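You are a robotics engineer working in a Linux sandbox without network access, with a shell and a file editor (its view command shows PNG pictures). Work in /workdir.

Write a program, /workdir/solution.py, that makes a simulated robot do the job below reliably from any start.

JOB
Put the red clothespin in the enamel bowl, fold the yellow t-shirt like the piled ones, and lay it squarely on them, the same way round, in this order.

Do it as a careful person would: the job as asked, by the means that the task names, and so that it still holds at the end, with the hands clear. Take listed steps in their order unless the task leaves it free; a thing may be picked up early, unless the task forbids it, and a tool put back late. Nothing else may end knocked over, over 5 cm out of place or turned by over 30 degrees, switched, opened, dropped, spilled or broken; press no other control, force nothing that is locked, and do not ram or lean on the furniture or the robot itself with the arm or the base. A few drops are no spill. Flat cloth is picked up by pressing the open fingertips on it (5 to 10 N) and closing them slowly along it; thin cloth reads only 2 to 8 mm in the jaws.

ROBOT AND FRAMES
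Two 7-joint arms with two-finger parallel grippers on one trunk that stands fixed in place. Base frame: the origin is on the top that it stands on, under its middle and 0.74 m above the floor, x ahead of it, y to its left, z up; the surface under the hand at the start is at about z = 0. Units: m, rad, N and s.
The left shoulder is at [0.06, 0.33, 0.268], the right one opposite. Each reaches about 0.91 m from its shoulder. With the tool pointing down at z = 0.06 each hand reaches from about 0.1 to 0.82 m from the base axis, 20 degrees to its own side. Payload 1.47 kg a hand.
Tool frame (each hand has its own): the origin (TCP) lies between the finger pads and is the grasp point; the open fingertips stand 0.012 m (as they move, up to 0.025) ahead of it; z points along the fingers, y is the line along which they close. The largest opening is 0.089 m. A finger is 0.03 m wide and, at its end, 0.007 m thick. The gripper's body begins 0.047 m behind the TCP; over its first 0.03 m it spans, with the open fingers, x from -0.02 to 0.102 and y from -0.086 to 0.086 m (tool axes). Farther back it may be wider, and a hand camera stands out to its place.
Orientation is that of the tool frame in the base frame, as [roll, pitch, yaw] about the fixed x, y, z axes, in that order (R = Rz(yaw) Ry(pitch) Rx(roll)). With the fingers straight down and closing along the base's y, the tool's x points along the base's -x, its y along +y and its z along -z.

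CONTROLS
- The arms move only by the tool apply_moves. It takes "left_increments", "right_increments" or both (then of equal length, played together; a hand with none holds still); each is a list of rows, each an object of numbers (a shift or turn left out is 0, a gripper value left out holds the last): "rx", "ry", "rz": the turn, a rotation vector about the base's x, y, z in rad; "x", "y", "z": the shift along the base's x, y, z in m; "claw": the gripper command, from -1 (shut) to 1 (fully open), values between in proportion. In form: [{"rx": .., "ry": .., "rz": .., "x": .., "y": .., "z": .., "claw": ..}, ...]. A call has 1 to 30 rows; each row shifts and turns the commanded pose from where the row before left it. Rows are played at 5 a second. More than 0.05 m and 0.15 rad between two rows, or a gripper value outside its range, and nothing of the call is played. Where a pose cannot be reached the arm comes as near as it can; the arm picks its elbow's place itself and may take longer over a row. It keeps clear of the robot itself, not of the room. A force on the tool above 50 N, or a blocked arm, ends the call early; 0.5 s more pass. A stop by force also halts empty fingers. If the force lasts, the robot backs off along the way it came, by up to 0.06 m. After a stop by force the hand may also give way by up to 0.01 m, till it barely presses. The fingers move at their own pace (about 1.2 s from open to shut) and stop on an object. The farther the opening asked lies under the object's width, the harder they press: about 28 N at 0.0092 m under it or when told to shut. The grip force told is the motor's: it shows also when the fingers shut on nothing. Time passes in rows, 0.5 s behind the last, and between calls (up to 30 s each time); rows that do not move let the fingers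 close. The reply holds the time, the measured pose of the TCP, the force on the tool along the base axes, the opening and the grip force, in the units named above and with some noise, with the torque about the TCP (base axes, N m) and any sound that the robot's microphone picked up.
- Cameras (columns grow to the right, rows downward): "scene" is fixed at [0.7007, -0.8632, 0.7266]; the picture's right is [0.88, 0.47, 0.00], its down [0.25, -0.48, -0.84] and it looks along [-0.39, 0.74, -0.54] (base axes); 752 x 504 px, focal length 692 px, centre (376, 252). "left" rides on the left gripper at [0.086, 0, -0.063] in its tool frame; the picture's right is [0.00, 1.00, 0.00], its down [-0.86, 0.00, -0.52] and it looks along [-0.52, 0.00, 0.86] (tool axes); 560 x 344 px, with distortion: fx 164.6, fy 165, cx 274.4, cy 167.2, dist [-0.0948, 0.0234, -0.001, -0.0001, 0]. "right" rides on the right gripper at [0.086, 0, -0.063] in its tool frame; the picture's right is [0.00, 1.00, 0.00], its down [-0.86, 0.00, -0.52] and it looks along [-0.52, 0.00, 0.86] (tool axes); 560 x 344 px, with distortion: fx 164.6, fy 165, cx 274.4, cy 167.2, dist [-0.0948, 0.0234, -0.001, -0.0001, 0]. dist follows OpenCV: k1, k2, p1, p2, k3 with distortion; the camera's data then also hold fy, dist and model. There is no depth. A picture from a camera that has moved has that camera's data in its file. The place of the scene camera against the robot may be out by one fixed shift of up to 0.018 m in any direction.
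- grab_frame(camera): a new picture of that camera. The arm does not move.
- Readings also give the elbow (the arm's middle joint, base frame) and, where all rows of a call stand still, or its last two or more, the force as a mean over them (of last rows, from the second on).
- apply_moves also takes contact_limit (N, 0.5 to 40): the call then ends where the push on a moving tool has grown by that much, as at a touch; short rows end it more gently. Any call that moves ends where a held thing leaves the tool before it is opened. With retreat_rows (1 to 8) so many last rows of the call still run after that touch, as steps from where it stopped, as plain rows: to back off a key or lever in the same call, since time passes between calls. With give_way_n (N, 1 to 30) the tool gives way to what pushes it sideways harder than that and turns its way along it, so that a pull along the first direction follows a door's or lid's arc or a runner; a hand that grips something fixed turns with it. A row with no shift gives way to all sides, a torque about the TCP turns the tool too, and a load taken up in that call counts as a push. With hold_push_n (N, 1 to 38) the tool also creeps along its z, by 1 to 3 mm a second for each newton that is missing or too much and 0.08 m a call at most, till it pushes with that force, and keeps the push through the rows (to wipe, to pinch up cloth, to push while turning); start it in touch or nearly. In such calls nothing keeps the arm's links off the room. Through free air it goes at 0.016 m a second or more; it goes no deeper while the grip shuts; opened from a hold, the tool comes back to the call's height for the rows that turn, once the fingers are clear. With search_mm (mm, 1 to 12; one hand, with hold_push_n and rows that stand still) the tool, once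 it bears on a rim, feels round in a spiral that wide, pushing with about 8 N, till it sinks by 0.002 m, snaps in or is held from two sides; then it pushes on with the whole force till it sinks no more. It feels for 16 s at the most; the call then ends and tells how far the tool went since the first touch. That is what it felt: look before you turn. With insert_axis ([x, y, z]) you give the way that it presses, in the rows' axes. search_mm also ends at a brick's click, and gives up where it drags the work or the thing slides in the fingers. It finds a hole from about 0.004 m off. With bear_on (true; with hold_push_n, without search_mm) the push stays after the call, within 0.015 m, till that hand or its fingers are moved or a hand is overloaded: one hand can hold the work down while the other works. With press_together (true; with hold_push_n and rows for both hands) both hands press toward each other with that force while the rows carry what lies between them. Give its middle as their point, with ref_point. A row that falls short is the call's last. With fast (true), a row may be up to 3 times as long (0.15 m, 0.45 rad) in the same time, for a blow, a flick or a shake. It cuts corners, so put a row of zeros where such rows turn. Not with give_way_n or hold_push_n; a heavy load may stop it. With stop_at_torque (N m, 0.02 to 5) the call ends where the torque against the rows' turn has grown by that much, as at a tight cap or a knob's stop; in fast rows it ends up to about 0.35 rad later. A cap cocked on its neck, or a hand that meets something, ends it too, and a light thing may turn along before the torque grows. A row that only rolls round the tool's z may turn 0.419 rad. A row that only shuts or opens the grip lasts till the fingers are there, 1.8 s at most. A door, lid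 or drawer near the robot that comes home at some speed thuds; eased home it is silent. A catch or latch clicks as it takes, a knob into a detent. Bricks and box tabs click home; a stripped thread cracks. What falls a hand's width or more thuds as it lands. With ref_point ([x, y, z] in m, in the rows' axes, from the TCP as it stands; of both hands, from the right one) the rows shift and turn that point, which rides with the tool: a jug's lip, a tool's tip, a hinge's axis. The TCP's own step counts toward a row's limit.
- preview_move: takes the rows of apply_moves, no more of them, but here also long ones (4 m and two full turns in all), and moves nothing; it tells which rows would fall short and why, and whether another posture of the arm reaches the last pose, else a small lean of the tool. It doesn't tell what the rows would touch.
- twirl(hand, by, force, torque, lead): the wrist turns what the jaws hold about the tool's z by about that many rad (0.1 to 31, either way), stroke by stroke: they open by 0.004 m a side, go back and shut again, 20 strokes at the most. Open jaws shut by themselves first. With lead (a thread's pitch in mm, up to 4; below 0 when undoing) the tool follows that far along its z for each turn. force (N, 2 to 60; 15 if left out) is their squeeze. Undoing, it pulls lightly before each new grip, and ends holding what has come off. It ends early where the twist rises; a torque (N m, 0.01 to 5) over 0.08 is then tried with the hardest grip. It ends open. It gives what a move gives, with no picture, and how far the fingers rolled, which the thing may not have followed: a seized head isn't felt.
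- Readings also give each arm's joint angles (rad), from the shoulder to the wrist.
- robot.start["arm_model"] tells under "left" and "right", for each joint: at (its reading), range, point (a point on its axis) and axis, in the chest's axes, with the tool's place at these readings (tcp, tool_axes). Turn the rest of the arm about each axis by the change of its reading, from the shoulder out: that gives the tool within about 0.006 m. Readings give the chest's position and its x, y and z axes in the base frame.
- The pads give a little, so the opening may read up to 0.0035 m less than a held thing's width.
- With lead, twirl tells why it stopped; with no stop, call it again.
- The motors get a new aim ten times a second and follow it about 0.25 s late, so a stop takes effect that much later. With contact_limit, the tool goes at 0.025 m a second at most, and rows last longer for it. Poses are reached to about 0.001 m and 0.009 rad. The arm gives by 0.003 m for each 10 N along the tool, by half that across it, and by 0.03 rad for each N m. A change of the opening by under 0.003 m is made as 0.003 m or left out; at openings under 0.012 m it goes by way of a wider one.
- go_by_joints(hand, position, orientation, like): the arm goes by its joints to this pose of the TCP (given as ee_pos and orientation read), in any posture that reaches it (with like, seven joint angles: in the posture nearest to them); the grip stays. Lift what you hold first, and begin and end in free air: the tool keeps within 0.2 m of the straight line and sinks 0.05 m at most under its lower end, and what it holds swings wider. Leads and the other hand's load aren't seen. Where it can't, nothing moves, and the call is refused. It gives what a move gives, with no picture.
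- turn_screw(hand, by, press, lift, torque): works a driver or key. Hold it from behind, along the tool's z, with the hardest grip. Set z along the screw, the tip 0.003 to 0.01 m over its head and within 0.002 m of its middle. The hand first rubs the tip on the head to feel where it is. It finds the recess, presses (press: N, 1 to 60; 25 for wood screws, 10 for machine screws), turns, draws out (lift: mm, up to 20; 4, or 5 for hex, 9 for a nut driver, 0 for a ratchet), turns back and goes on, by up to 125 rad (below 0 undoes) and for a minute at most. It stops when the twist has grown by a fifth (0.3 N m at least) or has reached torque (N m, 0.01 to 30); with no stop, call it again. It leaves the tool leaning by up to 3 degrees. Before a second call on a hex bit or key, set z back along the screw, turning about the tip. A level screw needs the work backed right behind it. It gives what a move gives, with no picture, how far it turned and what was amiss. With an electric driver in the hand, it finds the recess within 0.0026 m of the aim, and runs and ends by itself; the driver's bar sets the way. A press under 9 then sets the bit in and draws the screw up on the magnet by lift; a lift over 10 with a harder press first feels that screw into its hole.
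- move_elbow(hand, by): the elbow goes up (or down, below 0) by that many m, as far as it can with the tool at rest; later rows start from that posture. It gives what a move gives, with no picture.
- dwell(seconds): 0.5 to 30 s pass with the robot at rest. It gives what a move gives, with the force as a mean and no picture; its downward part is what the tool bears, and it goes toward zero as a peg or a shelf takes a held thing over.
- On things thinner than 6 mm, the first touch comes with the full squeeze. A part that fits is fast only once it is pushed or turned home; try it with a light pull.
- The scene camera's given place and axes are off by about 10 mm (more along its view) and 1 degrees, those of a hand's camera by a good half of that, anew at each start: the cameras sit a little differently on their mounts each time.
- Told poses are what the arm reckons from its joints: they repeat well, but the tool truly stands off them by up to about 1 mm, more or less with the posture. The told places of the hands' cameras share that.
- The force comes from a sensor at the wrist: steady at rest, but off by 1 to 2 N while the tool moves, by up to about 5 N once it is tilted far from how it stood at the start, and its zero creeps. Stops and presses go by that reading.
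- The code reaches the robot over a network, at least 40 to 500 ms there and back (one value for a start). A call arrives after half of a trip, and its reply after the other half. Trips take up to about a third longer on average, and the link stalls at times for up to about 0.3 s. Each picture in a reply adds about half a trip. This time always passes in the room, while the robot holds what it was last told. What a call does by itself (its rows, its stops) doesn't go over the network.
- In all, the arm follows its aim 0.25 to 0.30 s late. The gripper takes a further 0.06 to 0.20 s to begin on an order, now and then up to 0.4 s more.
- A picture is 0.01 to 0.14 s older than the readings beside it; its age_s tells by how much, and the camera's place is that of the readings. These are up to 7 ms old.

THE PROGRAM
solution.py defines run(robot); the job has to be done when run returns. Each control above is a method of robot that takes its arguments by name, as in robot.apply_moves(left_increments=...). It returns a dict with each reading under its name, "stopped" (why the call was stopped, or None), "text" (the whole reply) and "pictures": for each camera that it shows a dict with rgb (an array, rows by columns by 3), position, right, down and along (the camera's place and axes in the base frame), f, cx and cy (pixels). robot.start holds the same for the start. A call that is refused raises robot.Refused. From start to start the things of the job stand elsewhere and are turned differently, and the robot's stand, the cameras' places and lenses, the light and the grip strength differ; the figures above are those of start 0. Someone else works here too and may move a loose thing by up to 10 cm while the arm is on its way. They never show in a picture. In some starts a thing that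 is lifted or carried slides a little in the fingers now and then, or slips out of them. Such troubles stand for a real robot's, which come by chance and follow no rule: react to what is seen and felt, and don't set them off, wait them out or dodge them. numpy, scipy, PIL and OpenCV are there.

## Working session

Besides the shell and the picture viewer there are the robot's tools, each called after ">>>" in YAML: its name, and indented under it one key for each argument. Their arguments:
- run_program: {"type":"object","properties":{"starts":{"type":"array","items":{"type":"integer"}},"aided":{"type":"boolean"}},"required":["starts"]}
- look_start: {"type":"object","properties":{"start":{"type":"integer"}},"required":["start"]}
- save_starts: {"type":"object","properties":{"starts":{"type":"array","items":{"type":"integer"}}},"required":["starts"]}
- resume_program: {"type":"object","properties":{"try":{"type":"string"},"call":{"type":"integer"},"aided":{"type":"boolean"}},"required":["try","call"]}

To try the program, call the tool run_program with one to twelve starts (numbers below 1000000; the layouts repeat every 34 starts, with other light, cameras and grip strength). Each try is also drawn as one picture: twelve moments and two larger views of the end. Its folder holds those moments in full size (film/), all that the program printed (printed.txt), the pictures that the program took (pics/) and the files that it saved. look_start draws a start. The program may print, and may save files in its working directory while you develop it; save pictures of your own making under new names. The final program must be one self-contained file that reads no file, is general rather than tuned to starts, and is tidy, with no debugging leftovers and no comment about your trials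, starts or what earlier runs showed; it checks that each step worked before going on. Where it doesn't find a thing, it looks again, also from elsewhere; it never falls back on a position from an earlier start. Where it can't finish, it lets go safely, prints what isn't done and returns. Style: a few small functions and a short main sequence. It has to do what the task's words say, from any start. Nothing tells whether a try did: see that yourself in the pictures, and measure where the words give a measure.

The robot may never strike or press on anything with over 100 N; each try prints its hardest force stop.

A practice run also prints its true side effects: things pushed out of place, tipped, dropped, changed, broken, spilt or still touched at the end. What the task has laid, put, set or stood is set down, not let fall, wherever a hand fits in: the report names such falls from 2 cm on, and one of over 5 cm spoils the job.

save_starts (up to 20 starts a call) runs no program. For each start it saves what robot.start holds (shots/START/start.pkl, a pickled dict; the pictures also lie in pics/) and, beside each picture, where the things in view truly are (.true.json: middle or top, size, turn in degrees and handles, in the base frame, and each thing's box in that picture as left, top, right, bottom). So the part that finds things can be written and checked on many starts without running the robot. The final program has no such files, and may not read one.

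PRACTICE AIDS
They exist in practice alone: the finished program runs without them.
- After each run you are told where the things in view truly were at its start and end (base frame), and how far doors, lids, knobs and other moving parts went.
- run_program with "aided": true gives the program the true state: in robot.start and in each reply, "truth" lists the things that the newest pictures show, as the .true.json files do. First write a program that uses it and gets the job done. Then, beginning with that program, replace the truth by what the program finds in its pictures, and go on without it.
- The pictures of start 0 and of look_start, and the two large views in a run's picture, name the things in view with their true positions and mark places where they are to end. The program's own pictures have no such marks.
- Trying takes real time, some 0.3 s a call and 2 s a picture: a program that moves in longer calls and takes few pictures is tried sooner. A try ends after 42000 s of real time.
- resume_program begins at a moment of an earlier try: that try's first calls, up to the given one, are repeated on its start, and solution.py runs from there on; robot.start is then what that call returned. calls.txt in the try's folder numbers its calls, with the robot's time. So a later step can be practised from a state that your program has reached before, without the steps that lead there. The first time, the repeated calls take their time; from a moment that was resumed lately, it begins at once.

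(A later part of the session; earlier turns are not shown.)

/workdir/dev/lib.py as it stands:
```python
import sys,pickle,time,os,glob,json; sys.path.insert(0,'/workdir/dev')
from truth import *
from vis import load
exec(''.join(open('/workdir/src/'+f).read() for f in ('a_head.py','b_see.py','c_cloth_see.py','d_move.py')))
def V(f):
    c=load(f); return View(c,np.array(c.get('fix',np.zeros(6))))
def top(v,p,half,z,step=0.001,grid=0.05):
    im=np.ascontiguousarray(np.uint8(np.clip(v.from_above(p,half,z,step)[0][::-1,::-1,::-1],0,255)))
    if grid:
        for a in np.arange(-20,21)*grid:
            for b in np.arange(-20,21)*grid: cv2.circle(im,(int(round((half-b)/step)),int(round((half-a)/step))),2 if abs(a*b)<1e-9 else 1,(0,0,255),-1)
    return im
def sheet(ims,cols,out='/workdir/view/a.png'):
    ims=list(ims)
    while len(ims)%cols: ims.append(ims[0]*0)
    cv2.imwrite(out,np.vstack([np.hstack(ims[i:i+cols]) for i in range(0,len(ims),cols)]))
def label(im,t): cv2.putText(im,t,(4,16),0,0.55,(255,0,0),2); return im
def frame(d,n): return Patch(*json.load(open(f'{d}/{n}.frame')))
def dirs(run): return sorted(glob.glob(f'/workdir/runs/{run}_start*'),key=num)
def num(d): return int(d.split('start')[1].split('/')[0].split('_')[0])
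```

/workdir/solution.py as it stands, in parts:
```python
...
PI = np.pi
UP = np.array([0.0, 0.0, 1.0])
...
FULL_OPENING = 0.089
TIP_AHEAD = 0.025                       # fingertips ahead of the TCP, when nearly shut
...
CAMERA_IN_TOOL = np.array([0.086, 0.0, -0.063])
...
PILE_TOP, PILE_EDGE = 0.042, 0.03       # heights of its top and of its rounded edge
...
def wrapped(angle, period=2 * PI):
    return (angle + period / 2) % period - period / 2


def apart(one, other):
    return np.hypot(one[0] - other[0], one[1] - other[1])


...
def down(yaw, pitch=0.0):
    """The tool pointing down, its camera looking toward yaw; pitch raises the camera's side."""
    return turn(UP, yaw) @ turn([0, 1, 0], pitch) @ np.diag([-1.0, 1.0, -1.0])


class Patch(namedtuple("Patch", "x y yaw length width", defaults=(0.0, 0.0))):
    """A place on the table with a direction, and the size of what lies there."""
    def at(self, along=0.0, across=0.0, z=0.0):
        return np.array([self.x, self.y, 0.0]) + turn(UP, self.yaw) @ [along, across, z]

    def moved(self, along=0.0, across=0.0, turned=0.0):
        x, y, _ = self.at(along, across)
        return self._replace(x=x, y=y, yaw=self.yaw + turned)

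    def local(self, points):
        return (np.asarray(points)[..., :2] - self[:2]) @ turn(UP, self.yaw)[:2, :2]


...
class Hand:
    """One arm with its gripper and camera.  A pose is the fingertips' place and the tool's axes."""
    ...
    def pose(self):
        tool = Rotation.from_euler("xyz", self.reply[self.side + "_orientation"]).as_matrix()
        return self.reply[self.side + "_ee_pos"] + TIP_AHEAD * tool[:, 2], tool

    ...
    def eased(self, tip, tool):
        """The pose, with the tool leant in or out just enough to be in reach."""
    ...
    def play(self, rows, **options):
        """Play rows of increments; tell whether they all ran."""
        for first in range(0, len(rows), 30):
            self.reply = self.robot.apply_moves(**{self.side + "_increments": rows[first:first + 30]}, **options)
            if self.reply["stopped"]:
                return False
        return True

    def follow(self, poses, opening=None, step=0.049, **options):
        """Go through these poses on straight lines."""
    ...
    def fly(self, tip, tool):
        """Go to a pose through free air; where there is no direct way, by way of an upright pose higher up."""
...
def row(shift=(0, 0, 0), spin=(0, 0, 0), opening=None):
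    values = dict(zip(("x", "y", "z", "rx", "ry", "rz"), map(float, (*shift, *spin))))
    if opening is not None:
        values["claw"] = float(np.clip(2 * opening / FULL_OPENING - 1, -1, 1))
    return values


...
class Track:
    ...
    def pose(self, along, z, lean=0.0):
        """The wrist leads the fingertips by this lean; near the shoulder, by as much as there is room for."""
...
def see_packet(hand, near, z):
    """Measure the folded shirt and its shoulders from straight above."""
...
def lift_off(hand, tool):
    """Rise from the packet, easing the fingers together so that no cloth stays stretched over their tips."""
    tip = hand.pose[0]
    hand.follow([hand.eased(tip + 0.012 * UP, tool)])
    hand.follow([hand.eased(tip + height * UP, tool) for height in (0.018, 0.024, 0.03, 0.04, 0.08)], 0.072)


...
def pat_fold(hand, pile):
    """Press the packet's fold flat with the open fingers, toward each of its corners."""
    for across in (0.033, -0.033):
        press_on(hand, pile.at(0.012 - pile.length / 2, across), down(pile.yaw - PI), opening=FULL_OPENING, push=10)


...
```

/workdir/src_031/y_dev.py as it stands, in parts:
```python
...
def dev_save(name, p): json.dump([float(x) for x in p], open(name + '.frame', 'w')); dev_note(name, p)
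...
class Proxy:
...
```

```bash
cd /workdir; cat src/a_head.py src/b_see.py src/c_cloth_see.py
```

```text
"""Put the red clothespin in the bowl, fold the yellow t-shirt and lay it on the pile.

The shirt lies face down.  Its sides are folded in and its hem is brought up to the collar; the
packet is then lifted by its fold, turned round and laid over on the pile, so that it ends face up.
"""
from collections import namedtuple
from contextlib import suppress

import cv2
import numpy as np
from scipy.optimize import least_squares
from scipy.spatial.transform import Rotation

PI = np.pi
UP = np.array([0.0, 0.0, 1.0])

# The gripper (m).
FULL_OPENING = 0.089
TIP_AHEAD = 0.025                       # fingertips ahead of the TCP, when nearly shut
WRIST_BEHIND = 0.272                    # wrist behind the fingertips
CAMERA_IN_TOOL = np.array([0.086, 0.0, -0.063])
CAMERA_PITCH = 0.544                    # the tool's pitch at which its camera looks straight down
GRIPPER_CORNERS = np.array([(x, side * y, z) for side in (-1, 0, 1) for x, y, z in
                            [(0.0, 0.075, -0.08), (-0.04, 0.06, -0.12), (0.04, 0.06, -0.12), (0.11, 0.02, -0.09)]])
POST_PLATE = (-0.1, 0.05)               # the trunk's post carries a plate from here to there along x

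# The things (m).  The shirt's outline is given along (hem to neck) and across (to the left).
BOWL_RADIUS, BOWL_HEIGHT = 0.071, 0.05
PILE_TOP, PILE_EDGE = 0.042, 0.03       # heights of its top and of its rounded edge
PACKET_EDGE = 0.012                     # height of the folded shirt's edge
SHIRT_LENGTH = 0.447
HALF_SHIRT = [(-0.001, 0.166), (0.264, 0.166), (0.248, 0.205), (0.34, 0.261), (0.395, 0.168),
              (0.437, 0.064), (0.447, 0.055), (0.433, 0.021)]
SPREAD, ONE_SIDE_IN, STRIP, PACKET = range(4)           # the stages of folding, and their outlines
OUTLINES = [np.float32(np.clip(HALF_SHIRT + [(u, -v) for u, v in HALF_SHIRT[::-1]], (fold, -right), (1, left)))
            for fold, left, right in [(-1, 1, 1), (-1, 0.093, 1), (-1, 0.093, 0.093), (0.222, 0.093, 0.093)]]


class Trouble(Exception):
    """A step could not be done."""


def turn(axis, angle):
    return Rotation.from_rotvec(np.multiply(axis, angle)).as_matrix()


def heading(angle):
    return np.array([np.cos(angle), np.sin(angle), 0.0])


def bearing(vector):
    return np.arctan2(vector[1], vector[0])


def wrapped(angle, period=2 * PI):
    return (angle + period / 2) % period - period / 2


def apart(one, other):
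    return np.hypot(one[0] - other[0], one[1] - other[1])


def shares(count):
    return np.arange(1, count + 1) / count


def down(yaw, pitch=0.0):
    """The tool pointing down, its camera looking toward yaw; pitch raises the camera's side."""
    return turn(UP, yaw) @ turn([0, 1, 0], pitch) @ np.diag([-1.0, 1.0, -1.0])


class Patch(namedtuple("Patch", "x y yaw length width", defaults=(0.0, 0.0))):
    """A place on the table with a direction, and the size of what lies there."""

    def at(self, along=0.0, across=0.0, z=0.0):
        return np.array([self.x, self.y, 0.0]) + turn(UP, self.yaw) @ [along, across, z]

    def moved(self, along=0.0, across=0.0, turned=0.0):
        x, y, _ = self.at(along, across)
        return self._replace(x=x, y=y, yaw=self.yaw + turned)

    def local(self, points):
        return (np.asarray(points)[..., :2] - self[:2]) @ turn(UP, self.yaw)[:2, :2]


# ---------------------------------------------------------------------------------- seeing

PIXEL = 0.002                           # of the pictures that are drawn from above


class View:
    """A picture, balanced to the grey of the table, with its camera."""

    def __init__(self, picture, mount_error=np.zeros(6)):
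        rgb = picture["rgb"].astype(np.float32)
        grey = (np.ptp(rgb, axis=2) < 0.25 * rgb.max(2)) & (rgb.max(2) > 80)
        self.rgb = rgb * (170 / np.median(rgb[grey], axis=0)) if grey.sum() > 2000 else rgb
        self.lens = np.array([[picture["f"], 0, picture["cx"]],
                              [0, picture.get("fy", picture["f"]), picture["cy"]], [0, 0, 1.0]])
        self.dist = np.array(picture.get("dist", np.zeros(5)), float)
        self.told = (np.array(picture["position"]),
                     np.array([picture[k] for k in ("right", "down", "along")]).T)
        self.correct(mount_error)

    def correct(self, mount_error):
        place, axes = self.told
        self.place, self.axes = place + axes @ mount_error[:3], axes @ turn(mount_error[3:], 1)

    def on_level(self, pixels, z):
        """Where the pixels' rays meet the level z, as rows of (x, y)."""
        flat = cv2.undistortPoints(np.float64(pixels).reshape(-1, 1, 2), self.lens, self.dist)[:, 0]
        rays = np.c_[flat, np.ones(len(flat))] @ self.axes.T
        reach = (z - self.place[2]) / np.minimum(rays[:, 2:], -1e-3)
        return self.place[:2] + reach * rays[:, :2]

    def from_above(self, patch, half, z, step=PIXEL):
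        """The level z round a patch as a square picture (rows run along it), and its grid."""
        ticks = np.arange(-half, half + step / 2, step)
        grid = np.stack(np.meshgrid(ticks, ticks, indexing="ij"), -1)
        points = patch.at(z=z) + grid @ turn(UP, patch.yaw)[:, :2].T
        x, y, depth = np.moveaxis((points - self.place) @ self.axes, -1, 0)
        x, y = x / np.maximum(depth, 1e-3), y / np.maximum(depth, 1e-3)
        r2 = np.minimum(x * x + y * y, 20)
        bulge = 1 + self.dist[0] * r2 + self.dist[1] * r2 ** 2
        column, row = (np.float32(v * bulge * k[i] + k[2]) for i, (v, k) in enumerate(zip((x, y), self.lens)))
        return cv2.remap(self.rgb, column, row, cv2.INTER_LINEAR), points[..., :2]


def coloured(rgb, name):
    """Which pixels have this colour."""
    hue_from, hue_to, saturation, value = {
        "red": (-22, 12, 0.33, 45), "yellow": (40, 66, 0.42, 60),
        "green": (100, 150, 0.5, 35), "blue": (195, 240, 0.3, 55)}[name]
    h, s, v = np.moveaxis(cv2.cvtColor(np.float32(rgb), cv2.COLOR_RGB2HSV), -1, 0)
    return ((h - hue_from) % 360 < hue_to - hue_from) & (s > saturation) & (v > value)


def blobs(mask, least=12):
    """The connected parts of a mask, largest first."""
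    count, labels, stats, _ = cv2.connectedComponentsWithStats(np.uint8(mask))
    order = 1 + np.argsort(-stats[1:, cv2.CC_STAT_AREA])
    return [labels == i for i in order[:20] if stats[i, cv2.CC_STAT_AREA] >= least]


def spread_of(points):
    """The patch that has the middle and the spread of these points; its yaw is the long way."""
    variances, axes = np.linalg.eigh(np.cov(points.T))
    return Patch(*points.mean(0), bearing(axes[:, 1]), *np.sqrt(12 * np.abs(variances[::-1])))


TABLE = Patch(0.4, -0.1, 0.0)
TABLE_HALF = 0.76


def find_pin(view):
    """The red clothespin, or None."""
    rgb, points = view.from_above(TABLE, TABLE_HALF, 0.012)
    red = cv2.morphologyEx(np.uint8(coloured(rgb, "red")), cv2.MORPH_CLOSE, np.ones((3, 3)))
    for blob in blobs(red, 100):
        pin = spread_of(points[blob])
        if 0.06 < pin.length < 0.125 and 0.008 < pin.width < min(0.045, 0.6 * pin.length):
            return pin
    return None


def best_ring(line, radius):
    """How clearly a ring of this radius (in pixels) shows in a picture of lines, its middle, and the radius."""
    off = np.abs(np.hypot(*np.mgrid[-51:52, -51:52]) - radius)
    ring, beside = off < 1.5, np.abs(off - 6) < 1.5
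    score = cv2.filter2D(line, -1, ring / ring.sum() - beside / beside.sum(), borderType=cv2.BORDER_CONSTANT)
    return score.max(), np.unravel_index(score.argmax(), score.shape), radius


def find_bowl(view):
    """The bowl, known by its blue rim, or None.  Its yaw is that of the green pin in it."""
    rgb, points = view.from_above(TABLE, TABLE_HALF, BOWL_HEIGHT)
    blueness = (rgb[..., 2] - rgb[..., :2].mean(-1)) / (rgb.mean(-1) + 40)
    line = np.clip(cv2.morphologyEx(blueness, cv2.MORPH_TOPHAT, np.ones((9, 9))), 0, 0.2)
    score, middle, radius = max(best_ring(line, BOWL_RADIUS / PIXEL * scale) for scale in np.linspace(0.8, 1.2, 9))
    x, y = np.moveaxis(points - points[middle], -1, 0)
    on_rim = (np.abs(np.hypot(x, y) - radius * PIXEL) < 0.004) & (line > 0.04)
    find_bowl.score = score, len(np.unique(np.arctan2(y[on_rim], x[on_rim]) // (PI / 18))), radius * PIXEL, points[middle] #DEV
    if score < 0.04 or len(np.unique(np.arctan2(y[on_rim], x[on_rim]) // (PI / 18))) < 12:
        return None
    green = coloured(rgb, "green") & (np.hypot(x, y) < BOWL_RADIUS)
    return Patch(*points[middle], spread_of(points[green]).yaw if green.sum() > 30 else 0.0)


def cloth_edge(view):
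    """Pixels along the edge of the largest yellow thing, where it borders on the bare table."""
    rgb = cv2.resize(view.rgb, None, fx=3, fy=3, interpolation=cv2.INTER_CUBIC)
    parts = blobs(coloured(rgb, "yellow"), 5000)
    if not parts:
        return np.zeros((0, 2))
    yellowness = rgb[..., :2].min(-1) - rgb[..., 2]
    near = cv2.dilate(np.uint8(parts[0]), np.ones((9, 9))) > 0
    cloth = np.uint8(near & (yellowness > 0.5 * np.median(yellowness[parts[0]])))
    edge = max(cv2.findContours(cloth, cv2.RETR_EXTERNAL, cv2.CHAIN_APPROX_NONE)[0], key=len)[::5, 0]
    darkest = cv2.erode(rgb.max(-1), np.ones((15, 15)), borderValue=0)[edge[:, 1], edge[:, 0]]
    return (edge[darkest > 70] - 1) / 3


def off_outline(points, stage):
    """How far points, given in the shirt's own axes, lie inside its outline at this stage."""
    outline = OUTLINES[stage]
    offset, run = points[:, None] - outline, np.roll(outline, -1, 0) - outline
    share = np.clip((offset * run).sum(-1) / ((run ** 2).sum(-1) + 1e-12), 0, 1)
    distance = np.linalg.norm(offset - share[..., None] * run, axis=-1).min(1)
    inside = [cv2.pointPolygonTest(outline, tuple(p), False) >= 0 for p in points.tolist()]
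    return np.where(inside, distance, -distance)


def find_shirt(view, stages, yaws):
    """The shirt (its place is where the middle of the spread hem would be) and its stage, or two Nones."""
    points = view.on_level(cloth_edge(view)[::3], 0.003)
    if len(points) < 40:
        return None, None

    def fitted(stage, yaw):
        def misfit(p):
            return off_outline(Patch(*p).local(points), stage)

        middle = (OUTLINES[stage].min(0) + OUTLINES[stage].max(0)) / 2
        corners = np.percentile(Patch(0, 0, yaw).local(points), [0, 100], axis=0)
        guess = np.r_[Patch(0, 0, yaw).at(*corners.mean(0) - middle)[:2], yaw]
        fit = least_squares(misfit, guess, loss="soft_l1", f_scale=0.005, max_nfev=40)
        return np.mean(np.abs(fit.fun) < 0.012) - fit.cost, Patch(*fit.x[:2], wrapped(fit.x[2])), stage

    share, shirt, stage = max(fitted(stage, yaw) for stage in stages for yaw in yaws)
    find_shirt.share = share #DEV
    return (shirt, stage) if share > 0.55 else (None, None)


def lies_at(view, shirt, stage, leeway):
    """Whether the cloth's edge near the camera follows the shirt's outline better here than some way off."""
    points = view.on_level(cloth_edge(view), 0.006)
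    points = shirt.local(points[np.linalg.norm(points - view.place[:2], axis=1) < 0.25])
    shifts = [leeway * far * heading(way * PI / 4)[:2] for far in (2.5, 4.5, 6.5) for way in range(8)]
    here, *elsewhere = [np.sum(np.abs(off_outline(points - shift, stage)) < leeway) for shift in [0] + shifts]
    lies_at.share = here / max(1, len(points)), max(elsewhere) / max(1, len(points)) #DEV
    return here > max(20, 0.4 * len(points), *elsewhere)


def fit_shirt_and_camera(views, shirt):
    """The shirt's place and the error of the camera's mount that make all views agree."""
    edges = [cloth_edge(view) for view in views]

    def misfit(p):
        parts = [np.tile(p[3:] * [0.17, 0.17, 0.17, 0.1, 0.1, 0.1], 100)]      # the error is likely small
        for view, edge in zip(views, edges):
            view.correct(p[3:])
            parts.append(off_outline(Patch(*p[:3]).local(view.on_level(edge, 0.002)), SPREAD))
        return np.concatenate(parts)

    fit = least_squares(misfit, np.r_[shirt[:3], np.zeros(6)], loss="soft_l1", f_scale=0.003, max_nfev=20)
    fit = least_squares(misfit, fit.x, loss="cauchy", f_scale=0.002, max_nfev=20)
    fit_shirt_and_camera.res = fit.fun #DEV
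    return Patch(*fit.x[:3]), fit.x[3:]


def box_round(points, yaw):
    """The rectangle that these points fill, turned as nearly as can be to yaw."""
    def box(angle):
        low, high = np.percentile(Patch(0, 0, angle).local(points), [2, 98], axis=0)
        return Patch(*Patch(0, 0, angle).at(*(low + high) / 2)[:2], angle, *(high - low) / 0.96)
    return min(map(box, yaw + np.radians(np.arange(-45, 45, 0.5))), key=lambda b: b.length * b.width)


def find_packet(view, near, z):
    """The folded shirt round a patch and its breadth at the shoulders, or None."""
    rgb, points = view.from_above(near, 0.4, z)
    parts = blobs(coloured(rgb, "yellow"), 3000)
    if not parts:
        return None
    outlines = cv2.findContours(np.uint8(parts[0]), cv2.RETR_EXTERNAL, cv2.CHAIN_APPROX_NONE)[0]
    points = points[cv2.fillPoly(np.uint8(parts[0]), outlines, 1) > 0]
    packet = box_round(points, near.yaw)
    along, across = packet.local(points).T
    return packet, np.ptp(across[np.abs(along - packet.length / 2 + 0.03) < 0.003])


def collar_marks(view, patch, z):
    """How much dark seam shows near the middle of each side: ahead, left, behind and right."""
    rgb, points = view.from_above(patch, 0.14, z, 0.001)
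    light = cv2.GaussianBlur(np.log(rgb.sum(-1) + 1), (0, 0), 2)
    seams = cv2.morphologyEx(light, cv2.MORPH_BLACKHAT, np.ones((21, 21)))
    marks = []
    for side in range(4):
        along, across = np.moveaxis(patch._replace(yaw=patch.yaw + side * PI / 2).local(points), -1, 0)
        inset = (patch.length, patch.width)[side % 2] / 2 - along
        marks.append(seams[(inset > 0.02) & (inset < 0.07) & (np.abs(across) < 0.035)].mean())
    return np.array(marks)


def find_pile(view):
    """The blue shirt on top of the pile, its yaw toward the collar, or None."""
    rgb, points = view.from_above(TABLE, TABLE_HALF + 0.1, PILE_EDGE)
    for blob in blobs(coloured(rgb, "blue"), 5000):
        pile = box_round(points[blob], 0.0)
        if 0.028 < pile.length * pile.width < 0.056 and blob.sum() * PIXEL ** 2 > 0.85 * pile.length * pile.width:
            find_pile.m = collar_marks(view, pile, PILE_EDGE) #DEV
            return box_round(points[blob], pile.yaw + collar_marks(view, pile, PILE_EDGE).argmax() * PI / 2)
    return None


def find_pile_again(view, pile):
    """The pile's place, as far as the end of it that the hanging packet leaves in sight tells it."""
    rgb, points = view.from_above(pile, 0.26, PILE_EDGE)
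    parts = blobs(coloured(rgb, "blue"), 2000)
    if not parts:
        return pile
    (back, right), (front, left) = np.percentile(pile.local(points[parts[0]]), [0.5, 99.5], axis=0)
    cut_off = np.any(rgb[cv2.dilate(np.uint8(parts[0]), np.ones((9, 9))) > 0].sum(-1) == 0)
    return pile.moved(front - pile.length / 2 if cut_off else back + pile.length / 2, (left + right) / 2)
```

```bash
cd /workdir; ls runs | tail -30; ls runs/032_start163 runs/032_start163/pics; cat runs/032_start163/calls.txt | tail -70 | cut -c1-150; cat dev/endview.py dev/seq.py
```

```text
023_start124
023_start128
027_start136
027_start137
027_start139
027_start142
027_start144
027_start146
027_start148
027_start149
027_start152
027_start160
027_start164
027_start165
028_start137
029_start137
030_start137
031_start137
032_start142
032_start153
032_start155
032_start156
032_start157
032_start159
032_start161
032_start163
032_start166
032_start167
032_start168
032_start169
runs/032_start163:
calls.txt
film
film.png
pics
printed.txt
solution.py

runs/032_start163/pics:
000_left.json
000_left.png
000_right.json
000_right.png
000_scene.json
000_scene.png
002_left.json
002_left.png
003_scene.json
003_scene.png
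005_left.json
005_left.png
008_left.json
008_left.png
010_left.json
010_left.png
015_left.json
015_left.png
018_left.json
018_left.png
020_left.json
020_left.png
023_left.json
023_left.png
030_left.json
030_left.png
035_right.json
035_right.png
037_right.json
037_right.png
040_right.json
040_right.png
042_right.json
042_right.png
045_right.json
045_right.png
056_right.json
056_right.png
058_right.json
058_right.png
069_right.json
069_right.png
077_right.json
077_right.png
079_right.json
079_right.png
090_right.json
090_right.png
093_right.json
093_right.png
095_right.json
095_right.png
097_right.json
097_right.png
100_right.json
100_right.png
107_right.json
107_right.png
120_right.json
120_right.png
130_right.json
130_right.png
139_right.json
139_right.png
154_right.json
154_right.png
58 109.8 s apply_moves
59 112.6 s go_by_joints
60 112.9 s grab_frame
61 116.0 s go_by_joints
62 116.2 s grab_frame
63 118.4 s apply_moves
64 120.5 s apply_moves
65 121.5 s apply_moves
66 124.8 s apply_moves
67 125.8 s apply_moves
68 128.5 s apply_moves
69 132.2 s go_by_joints
70 134.2 s apply_moves
71 134.4 s grab_frame
72 139.6 s go_by_joints
73 139.8 s grab_frame
74 142.4 s go_by_joints
75 142.7 s grab_frame
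76 146.6 s go_by_joints
77 146.8 s grab_frame
78 149.1 s go_by_joints
79 149.4 s grab_frame
80 151.6 s apply_moves
81 154.8 s apply_moves
82 155.7 s apply_moves
83 158.1 s apply_moves
84 164.1 s apply_moves
85 164.3 s grab_frame
86 169.7 s apply_moves
87 170.6 s apply_moves
88 175.0 s apply_moves
89 176.9 s go_by_joints
90 178.5 s apply_moves
91 185.2 s apply_moves
92 186.2 s apply_moves
93 188.5 s apply_moves
94 192.0 s go_by_joints
95 193.3 s apply_moves
96 193.6 s grab_frame
97 196.0 s go_by_joints
98 197.5 s apply_moves
99 203.3 s apply_moves
100 204.2 s apply_moves
101 206.0 s apply_moves
102 207.8 s go_by_joints
103 209.2 s apply_moves
104 209.4 s grab_frame
105 212.4 s go_by_joints
106 214.7 s apply_moves
107 220.5 s apply_moves
108 221.5 s apply_moves
109 223.2 s apply_moves
110 225.0 s go_by_joints
111 226.4 s apply_moves
112 226.6 s grab_frame
113 228.8 s go_by_joints
114 230.4 s apply_moves
115 232.6 s apply_moves
116 233.5 s apply_moves
117 235.2 s apply_moves
118 236.6 s go_by_joints
119 238.2 s apply_moves
120 240.3 s apply_moves
121 241.3 s apply_moves
122 243.0 s apply_moves
123 244.8 s go_by_joints
124 246.2 s apply_moves
125 246.4 s grab_frame
126 247.9 s go_by_joints
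127 249.9 s go_by_joints
exec(open('/workdir/dev/lib.py').read())
# end state of runs of the final build, from the pictures that it took
ims=[]; n=int(os.environ.get('N',300))
for d in dirs(sys.argv[1]):
    fs=sorted(glob.glob(d+'/pics/*_right.png'))[1:]
    if len(fs)<10 or not os.path.exists(d+'/film.png'): continue
    vs=[View(load(f)) for f in fs]
    for k in range(4):
        shirt=find_shirt(vs[k],[SPREAD],2*PI*shares(16))[0]
        if shirt: break
    shirt,err=fit_shirt_and_camera(vs[k:k+3],shirt)
    for v in vs: v.correct(err)
    i=max(j for j,v in enumerate(vs) if abs(v.place[2]-0.33)<0.017 and v.axes[2,2]<-0.9 and j<len(vs)-4 and (p:=find_pile(v)) and apart(p,v.place)<0.12)
    pile=find_pile(vs[i]); packet,sh=find_packet(vs[-1],pile,0.054)
    print(num(d),'mount',np.round(err*1000).astype(int),'pile',np.round(pile[:2],3),round(np.degrees(pile.yaw)),np.round(pile[3:],3),'packet',np.round(1000*np.r_[pile.local(packet[:2]),packet[3:],sh]).astype(int),round(np.degrees(wrapped(packet.yaw-pile.yaw))))
    for v,z,t in ((vs[i+1],0.012,'pack'),(vs[-1],0.054,'end')):
        F=pile if t=='end' else find_packet(v,shirt.moved(0.335),0.012)[0]
        im=top(v,F,0.16,z,0.32/n,grid=0)[:n+1,:n+1]; k=n/0.32
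        if t=='end': cv2.rectangle(im,(int(n/2-0.092*k),int(n/2-0.116*k)),(int(n/2+0.092*k),int(n/2+0.108*k)),(0,200,0),1)
        ims.append(label(np.ascontiguousarray(im),f'{num(d)} {t}'))
sheet(ims,6)
exec(open('/workdir/dev/lib.py').read())
# every look at the pile of some tries of the final build
ims=[]
for s in sys.argv[2:]:
    d=f'runs/{sys.argv[1]}_start{s}'; fs=sorted(glob.glob(d+'/pics/*_right.png'))[1:]; vs=[View(load(f)) for f in fs]
    for k in range(4):
        shirt=find_shirt(vs[k],[SPREAD],2*PI*shares(16))[0]
        if shirt: break
    shirt,err=fit_shirt_and_camera(vs[k:k+3],shirt)
    for v in vs: v.correct(err)
    i=max(j for j,v in enumerate(vs) if abs(v.place[2]-0.33)<0.017 and v.axes[2,2]<-0.9 and j<len(vs)-4 and (p:=find_pile(v)) and apart(p,v.place)<0.12)
    pile=find_pile(vs[i]); row_=[]
    for v,f in list(zip(vs,fs))[i+3:]:
        im=top(v,pile,0.17,0.054,0.001,grid=0)[:341,:341].copy(); cv2.rectangle(im,(170-92,170-116),(170+92,170+108),(0,200,0),1)
        r=find_packet(v,pile,0.054)
        if r: p,sh=r; print(s,f[-13:-10],np.round(1000*np.r_[pile.local(p[:2]),p[3:],sh]).astype(int),round(np.degrees(wrapped(p.yaw-pile.yaw))))
        row_.append(label(im,f'{s} '+f[-13:-10]))
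    ims+=(row_+[row_[0]*0]*5)[:5]
sheet(ims,5)
```

```bash
cd /workdir; cat dev/lib.py | head -60; python3 dev/seq.py 032 142 163 153; for s in 142 153; do echo $s; cat runs/032_start$s/calls.txt | tail -52 | tr '\n' ';' ; echo; done
```

```text
import sys,pickle,time,os,glob,json; sys.path.insert(0,'/workdir/dev')
from truth import *
from vis import load
exec(''.join(open('/workdir/src/'+f).read() for f in ('a_head.py','b_see.py','c_cloth_see.py','d_move.py')))
def V(f):
    c=load(f); return View(c,np.array(c.get('fix',np.zeros(6))))
def top(v,p,half,z,step=0.001,grid=0.05):
    im=np.ascontiguousarray(np.uint8(np.clip(v.from_above(p,half,z,step)[0][::-1,::-1,::-1],0,255)))
    if grid:
        for a in np.arange(-20,21)*grid:
            for b in np.arange(-20,21)*grid: cv2.circle(im,(int(round((half-b)/step)),int(round((half-a)/step))),2 if abs(a*b)<1e-9 else 1,(0,0,255),-1)
    return im
def sheet(ims,cols,out='/workdir/view/a.png'):
    ims=list(ims)
    while len(ims)%cols: ims.append(ims[0]*0)
    cv2.imwrite(out,np.vstack([np.hstack(ims[i:i+cols]) for i in range(0,len(ims),cols)]))
def label(im,t): cv2.putText(im,t,(4,16),0,0.55,(255,0,0),2); return im
def frame(d,n): return Patch(*json.load(open(f'{d}/{n}.frame')))
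def dirs(run): return sorted(glob.glob(f'/workdir/runs/{run}_start*'),key=num)
def num(d): return int(d.split('start')[1].split('/')[0].split('_')[0])
142 099 [156 122 276 426 442] 29
142 112 [  4   1 220 181 158] 2
142 122 [  3   9 222 185 162] 7
142 131 [  3  11 222 186 165] 8
142 151 [  2  10 223 185 166] 8
163 107 [174 159 244 419 310] 11
163 120 [-19   7 215 181 168] 0
163 130 [-19  10 217 182 173] 5
163 139 [-18  11 217 183 175] 6
163 154 [-19  11 219 179 175] 3
153 102 [161  97 222 352 201] 17
153 116 [  4   4 215 182 164] 9
153 126 [  4   4 214 184 171] 9
153 135 [  3   5 214 185 170] 9
153 150 [  1   4 219 182 171] 7
142
74 145.5 s apply_moves;75 146.4 s apply_moves;76 148.9 s apply_moves;77 155.1 s apply_moves;78 155.4 s grab_frame;79 160.8 s apply_moves;80 161.7 s apply_moves;81 166.1 s apply_moves;82 168.2 s go_by_joints;83 169.7 s apply_moves;84 176.9 s apply_moves;85 177.8 s apply_moves;86 179.6 s apply_moves;87 183.7 s go_by_joints;88 185.0 s apply_moves;89 185.3 s grab_frame;90 188.0 s go_by_joints;91 189.7 s apply_moves;92 195.4 s apply_moves;93 196.5 s apply_moves;94 198.2 s apply_moves;95 200.7 s go_by_joints;96 202.0 s apply_moves;97 202.3 s grab_frame;98 205.1 s go_by_joints;99 206.6 s apply_moves;100 212.4 s apply_moves;101 213.3 s apply_moves;102 215.1 s apply_moves;103 217.5 s go_by_joints;104 218.9 s apply_moves;105 219.1 s grab_frame;106 221.9 s go_by_joints;107 223.4 s apply_moves;108 229.2 s apply_moves;109 230.2 s apply_moves;110 231.9 s apply_moves;111 233.7 s go_by_joints;112 235.2 s apply_moves;113 237.4 s apply_moves;114 238.3 s apply_moves;115 240.1 s apply_moves;116 241.5 s go_by_joints;117 243.1 s apply_moves;118 245.2 s apply_moves;119 246.2 s apply_moves;120 247.9 s apply_moves;121 249.8 s go_by_joints;122 251.1 s apply_moves;123 251.4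 s grab_frame;124 252.9 s go_by_joints;125 254.8 s go_by_joints;
153
71 133.2 s go_by_joints;72 133.4 s grab_frame;73 135.4 s go_by_joints;74 135.6 s grab_frame;75 137.7 s apply_moves;76 140.5 s apply_moves;77 141.3 s apply_moves;78 143.6 s apply_moves;79 149.5 s apply_moves;80 149.6 s grab_frame;81 154.9 s apply_moves;82 155.8 s apply_moves;83 160.0 s apply_moves;84 162.5 s go_by_joints;85 164.7 s apply_moves;86 171.4 s apply_moves;87 172.3 s apply_moves;88 174.0 s apply_moves;89 178.2 s go_by_joints;90 179.5 s apply_moves;91 179.7 s grab_frame;92 182.6 s go_by_joints;93 184.1 s apply_moves;94 190.0 s apply_moves;95 190.9 s apply_moves;96 192.5 s apply_moves;97 195.2 s go_by_joints;98 196.4 s apply_moves;99 196.7 s grab_frame;100 199.7 s go_by_joints;101 201.2 s apply_moves;102 207.1 s apply_moves;103 207.9 s apply_moves;104 209.6 s apply_moves;105 212.2 s go_by_joints;106 213.8 s apply_moves;107 213.9 s grab_frame;108 216.4 s go_by_joints;109 217.9 s apply_moves;110 220.0 s apply_moves;111 220.9 s apply_moves;112 222.5 s apply_moves;113 224.1 s go_by_joints;114 225.6 s apply_moves;115 227.7 s apply_moves;116 228.6 s apply_moves;117 230.8 s apply_moves;118 232.8 s go_by_joints;119 234.1 s apply_moves;120 234.2 s grab_frame;121 235.6 s go_by_joints;122 237.5 s go_by_joints;
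```

View /workdir/view/a.png

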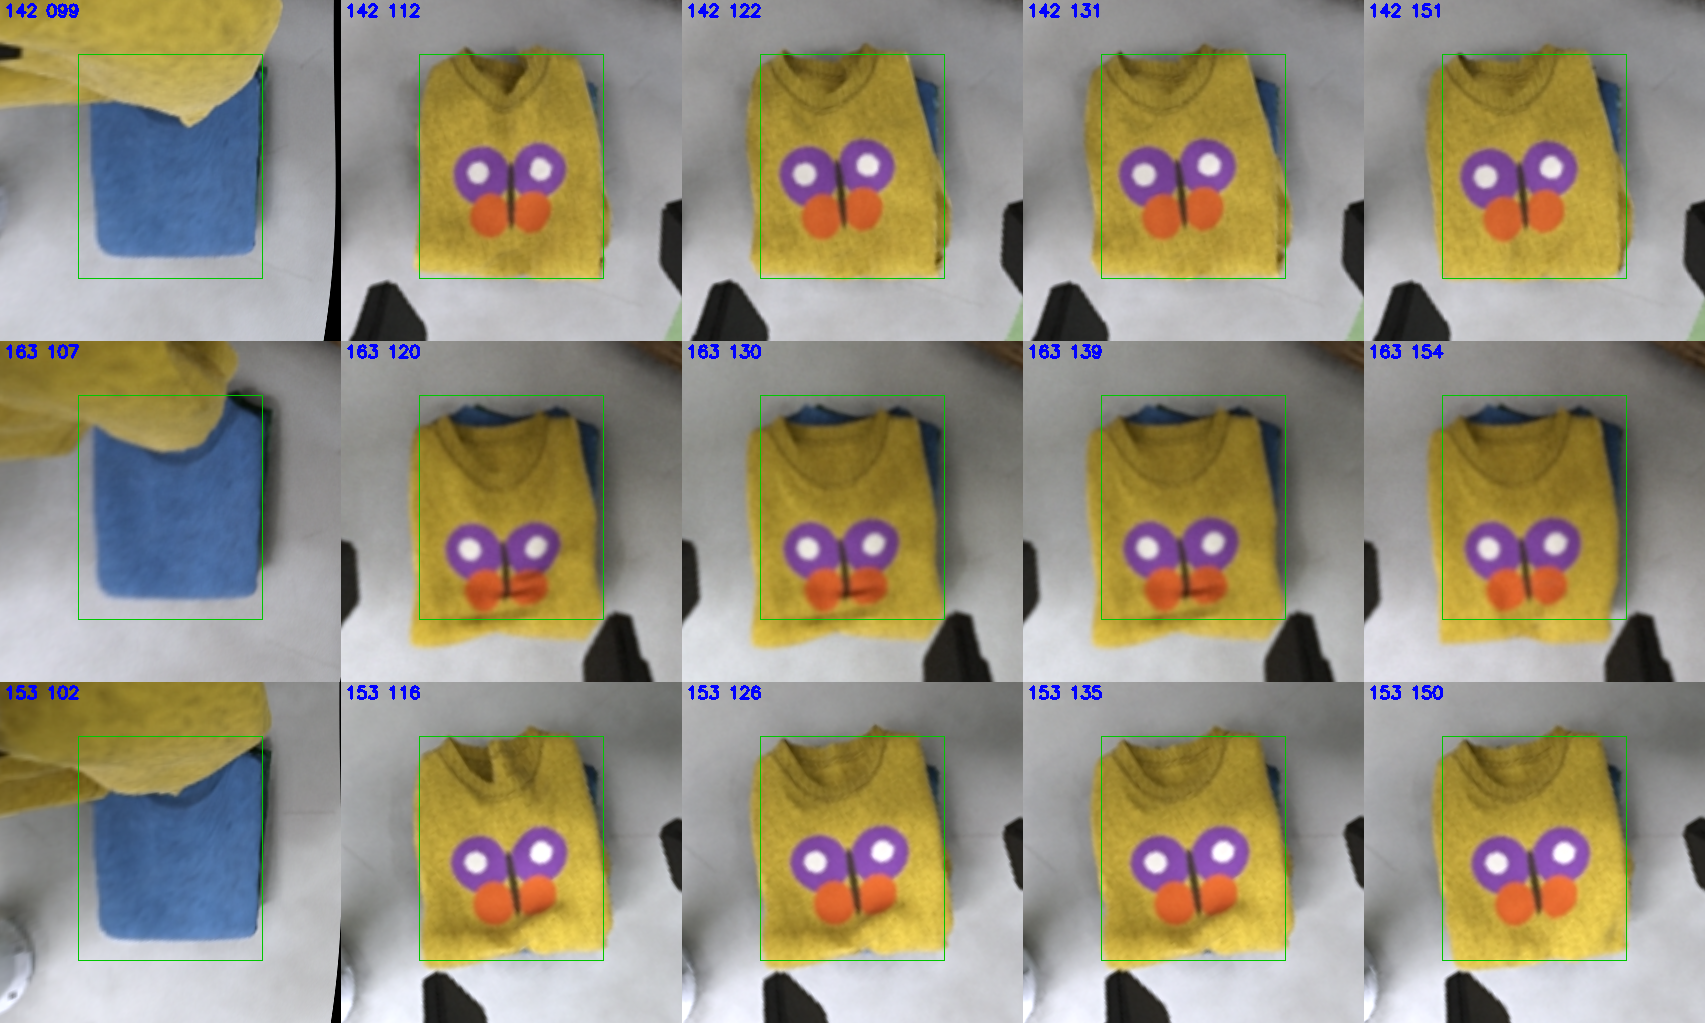

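```bash
cd /workdir; cat > src/r_sq.py <<'EOF'

def slide_packet(hand, packet, goal, push, lead, across=True):
    spin, way = wrapped(goal.yaw - packet.yaw), packet.local(goal[:2])
    grip = lead * way / max(np.linalg.norm(way), 0.01) * [1, 0.4]
    start, end = packet.at(*grip, PILE_TOP + 0.016), goal.at(*grip, PILE_TOP + 0.016)
    tool = down(packet.yaw - PI) if across else down(packet.yaw + PI / 2)
    tip, tool = hand.eased(start, hand.eased(end, tool)[1])
    hand.fly(*hand.eased(tip + 0.08 * UP, tool))
    hand.follow([hand.eased(tip + height * UP, tool) for height in (0.05, 0.025, 0.01, 0.0)], FULL_OPENING)
    count = 6
    hand.play([row(-0.001 * UP)] + [row()] * 3 + [row((end - start) / count, UP * spin / count)] * count + [row()], hold_push_n=push)
    lift_off(hand, hand.pose[1])

CASES = {142: (Patch(0.239, -0.552, np.radians(24), 0.21, 0.178), [3, 0, 7, -2, -6, -5]),
         163: (Patch(0.315, -0.599, np.radians(26), 0.21, 0.178), [5, -4, -3, 2, -4, 0]),
         153: (Patch(0.249, -0.546, np.radians(9), 0.21, 0.178), [-1, 2, -5, -6, -4, 0])}

def run(robot):
    hand = Hand(Proxy(robot), 'right')
    x = down(0)[:, 0]; tip, tool = hand.pose
    cam = tip + tool @ (CAMERA_IN_TOOL - TIP_AHEAD * UP)
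    key = min(CASES, key=lambda k: apart(CASES[k][0], cam)); pile, m = CASES[key]; print('case', key, apart(pile, cam))
    hand.mount_error = np.array(m) / 1000; dev_save('pile', pile)
    goal = pile.moved(0.004)
    def look(): return see_packet(hand, pile, 0.054)[0]
    p = look()
    for push in (3, 6):
        print('\nto goal, push', push, end=': '); slide_packet(hand, p, goal, push, 0.04); p = look()
    print('\naway 4', end=': '); slide_packet(hand, p, p.moved(0.015, -0.01, -0.1), 4, 0.04); p = look()
    print('\nto goal 4', end=': '); slide_packet(hand, p, goal, 4, 0.04); p = look()
    print('\npat', end=': '); pat_fold(hand, pile); p = look()
EOF
cat src/{a_head,b_see,c_cloth_see,d_move,e_pin,f_cloth,y_dev,v_var,r_sq}.py > solution.py; python3 -c "import ast;ast.parse(open('solution.py').read())"
```

```text
(no output)
```

>>> resume_program:
  try: "032_start163"
  call: 112
  aided: true

```text
start 163: the program ran to its end; ended at 301 s after 47 calls; force stops 0; side effects: none; picture: runs/033_start163/film.png
truly, at the start (base frame, m): red clothespin middle [0.216, 0.102, 0.008], turned -65.0 degrees; enamel bowl middle [0.569, 0.172, 0.025], turned -128.0 degrees; yellow t-shirt middle [0.425, -0.22, 0.002], its own corners (two of the hem, then the upper outer ends) [[0.195, -0.388, 0.002], [0.192, -0.055, 0.002], [0.538, 0.033, 0.003], [0.542, -0.472, 0.003]], the middle of its top edge [0.628, -0.219, 0.002], 100% lying open; green clothespin middle [0.56, 0.18, 0.012], turned 48.0 degrees; blue clothespin middle [0.579, 0.165, 0.012], turned -120.0 degrees; folded blue t-shirt middle [0.319, -0.597, 0.031], turned -65.0 degrees
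truly, at the end (base frame, m): red clothespin middle [0.57, 0.178, 0.028], turned -44.0 degrees; enamel bowl middle [0.569, 0.172, 0.025], turned -128.0 degrees; yellow t-shirt middle [0.284, -0.608, 0.053], its own corners (two of the hem, then the upper outer ends) [[0.347, -0.525, 0.05], [0.311, -0.606, 0.046], [0.311, -0.586, 0.052], [0.324, -0.61, 0.051]], the middle of its top edge [0.394, -0.543, 0.043], 28% lying open; folded blue t-shirt middle [0.319, -0.597, 0.031], turned -65.0 degrees; folded green t-shirt middle [0.331, -0.601, 0.01], turned -68.0 degrees; wicker hamper middle [0.633, -0.7, 0.06], turned -90.0 degrees
case 163 0.0006771483852639652
e0 -17 11 216 182 175 6 z86 | 
to goal, push 3: e1 -17 10 217 183 179 5 z86 | 
to goal, push 6: e2 -12 5 219 181 176 3 z86 | 
away 4: e3 -12 5 219 182 176 4 z86 | 
to goal 4: e4 -12 5 219 182 175 4 z86 | 
pat: e5 -13 6 223 179 174 2 z77 |
```

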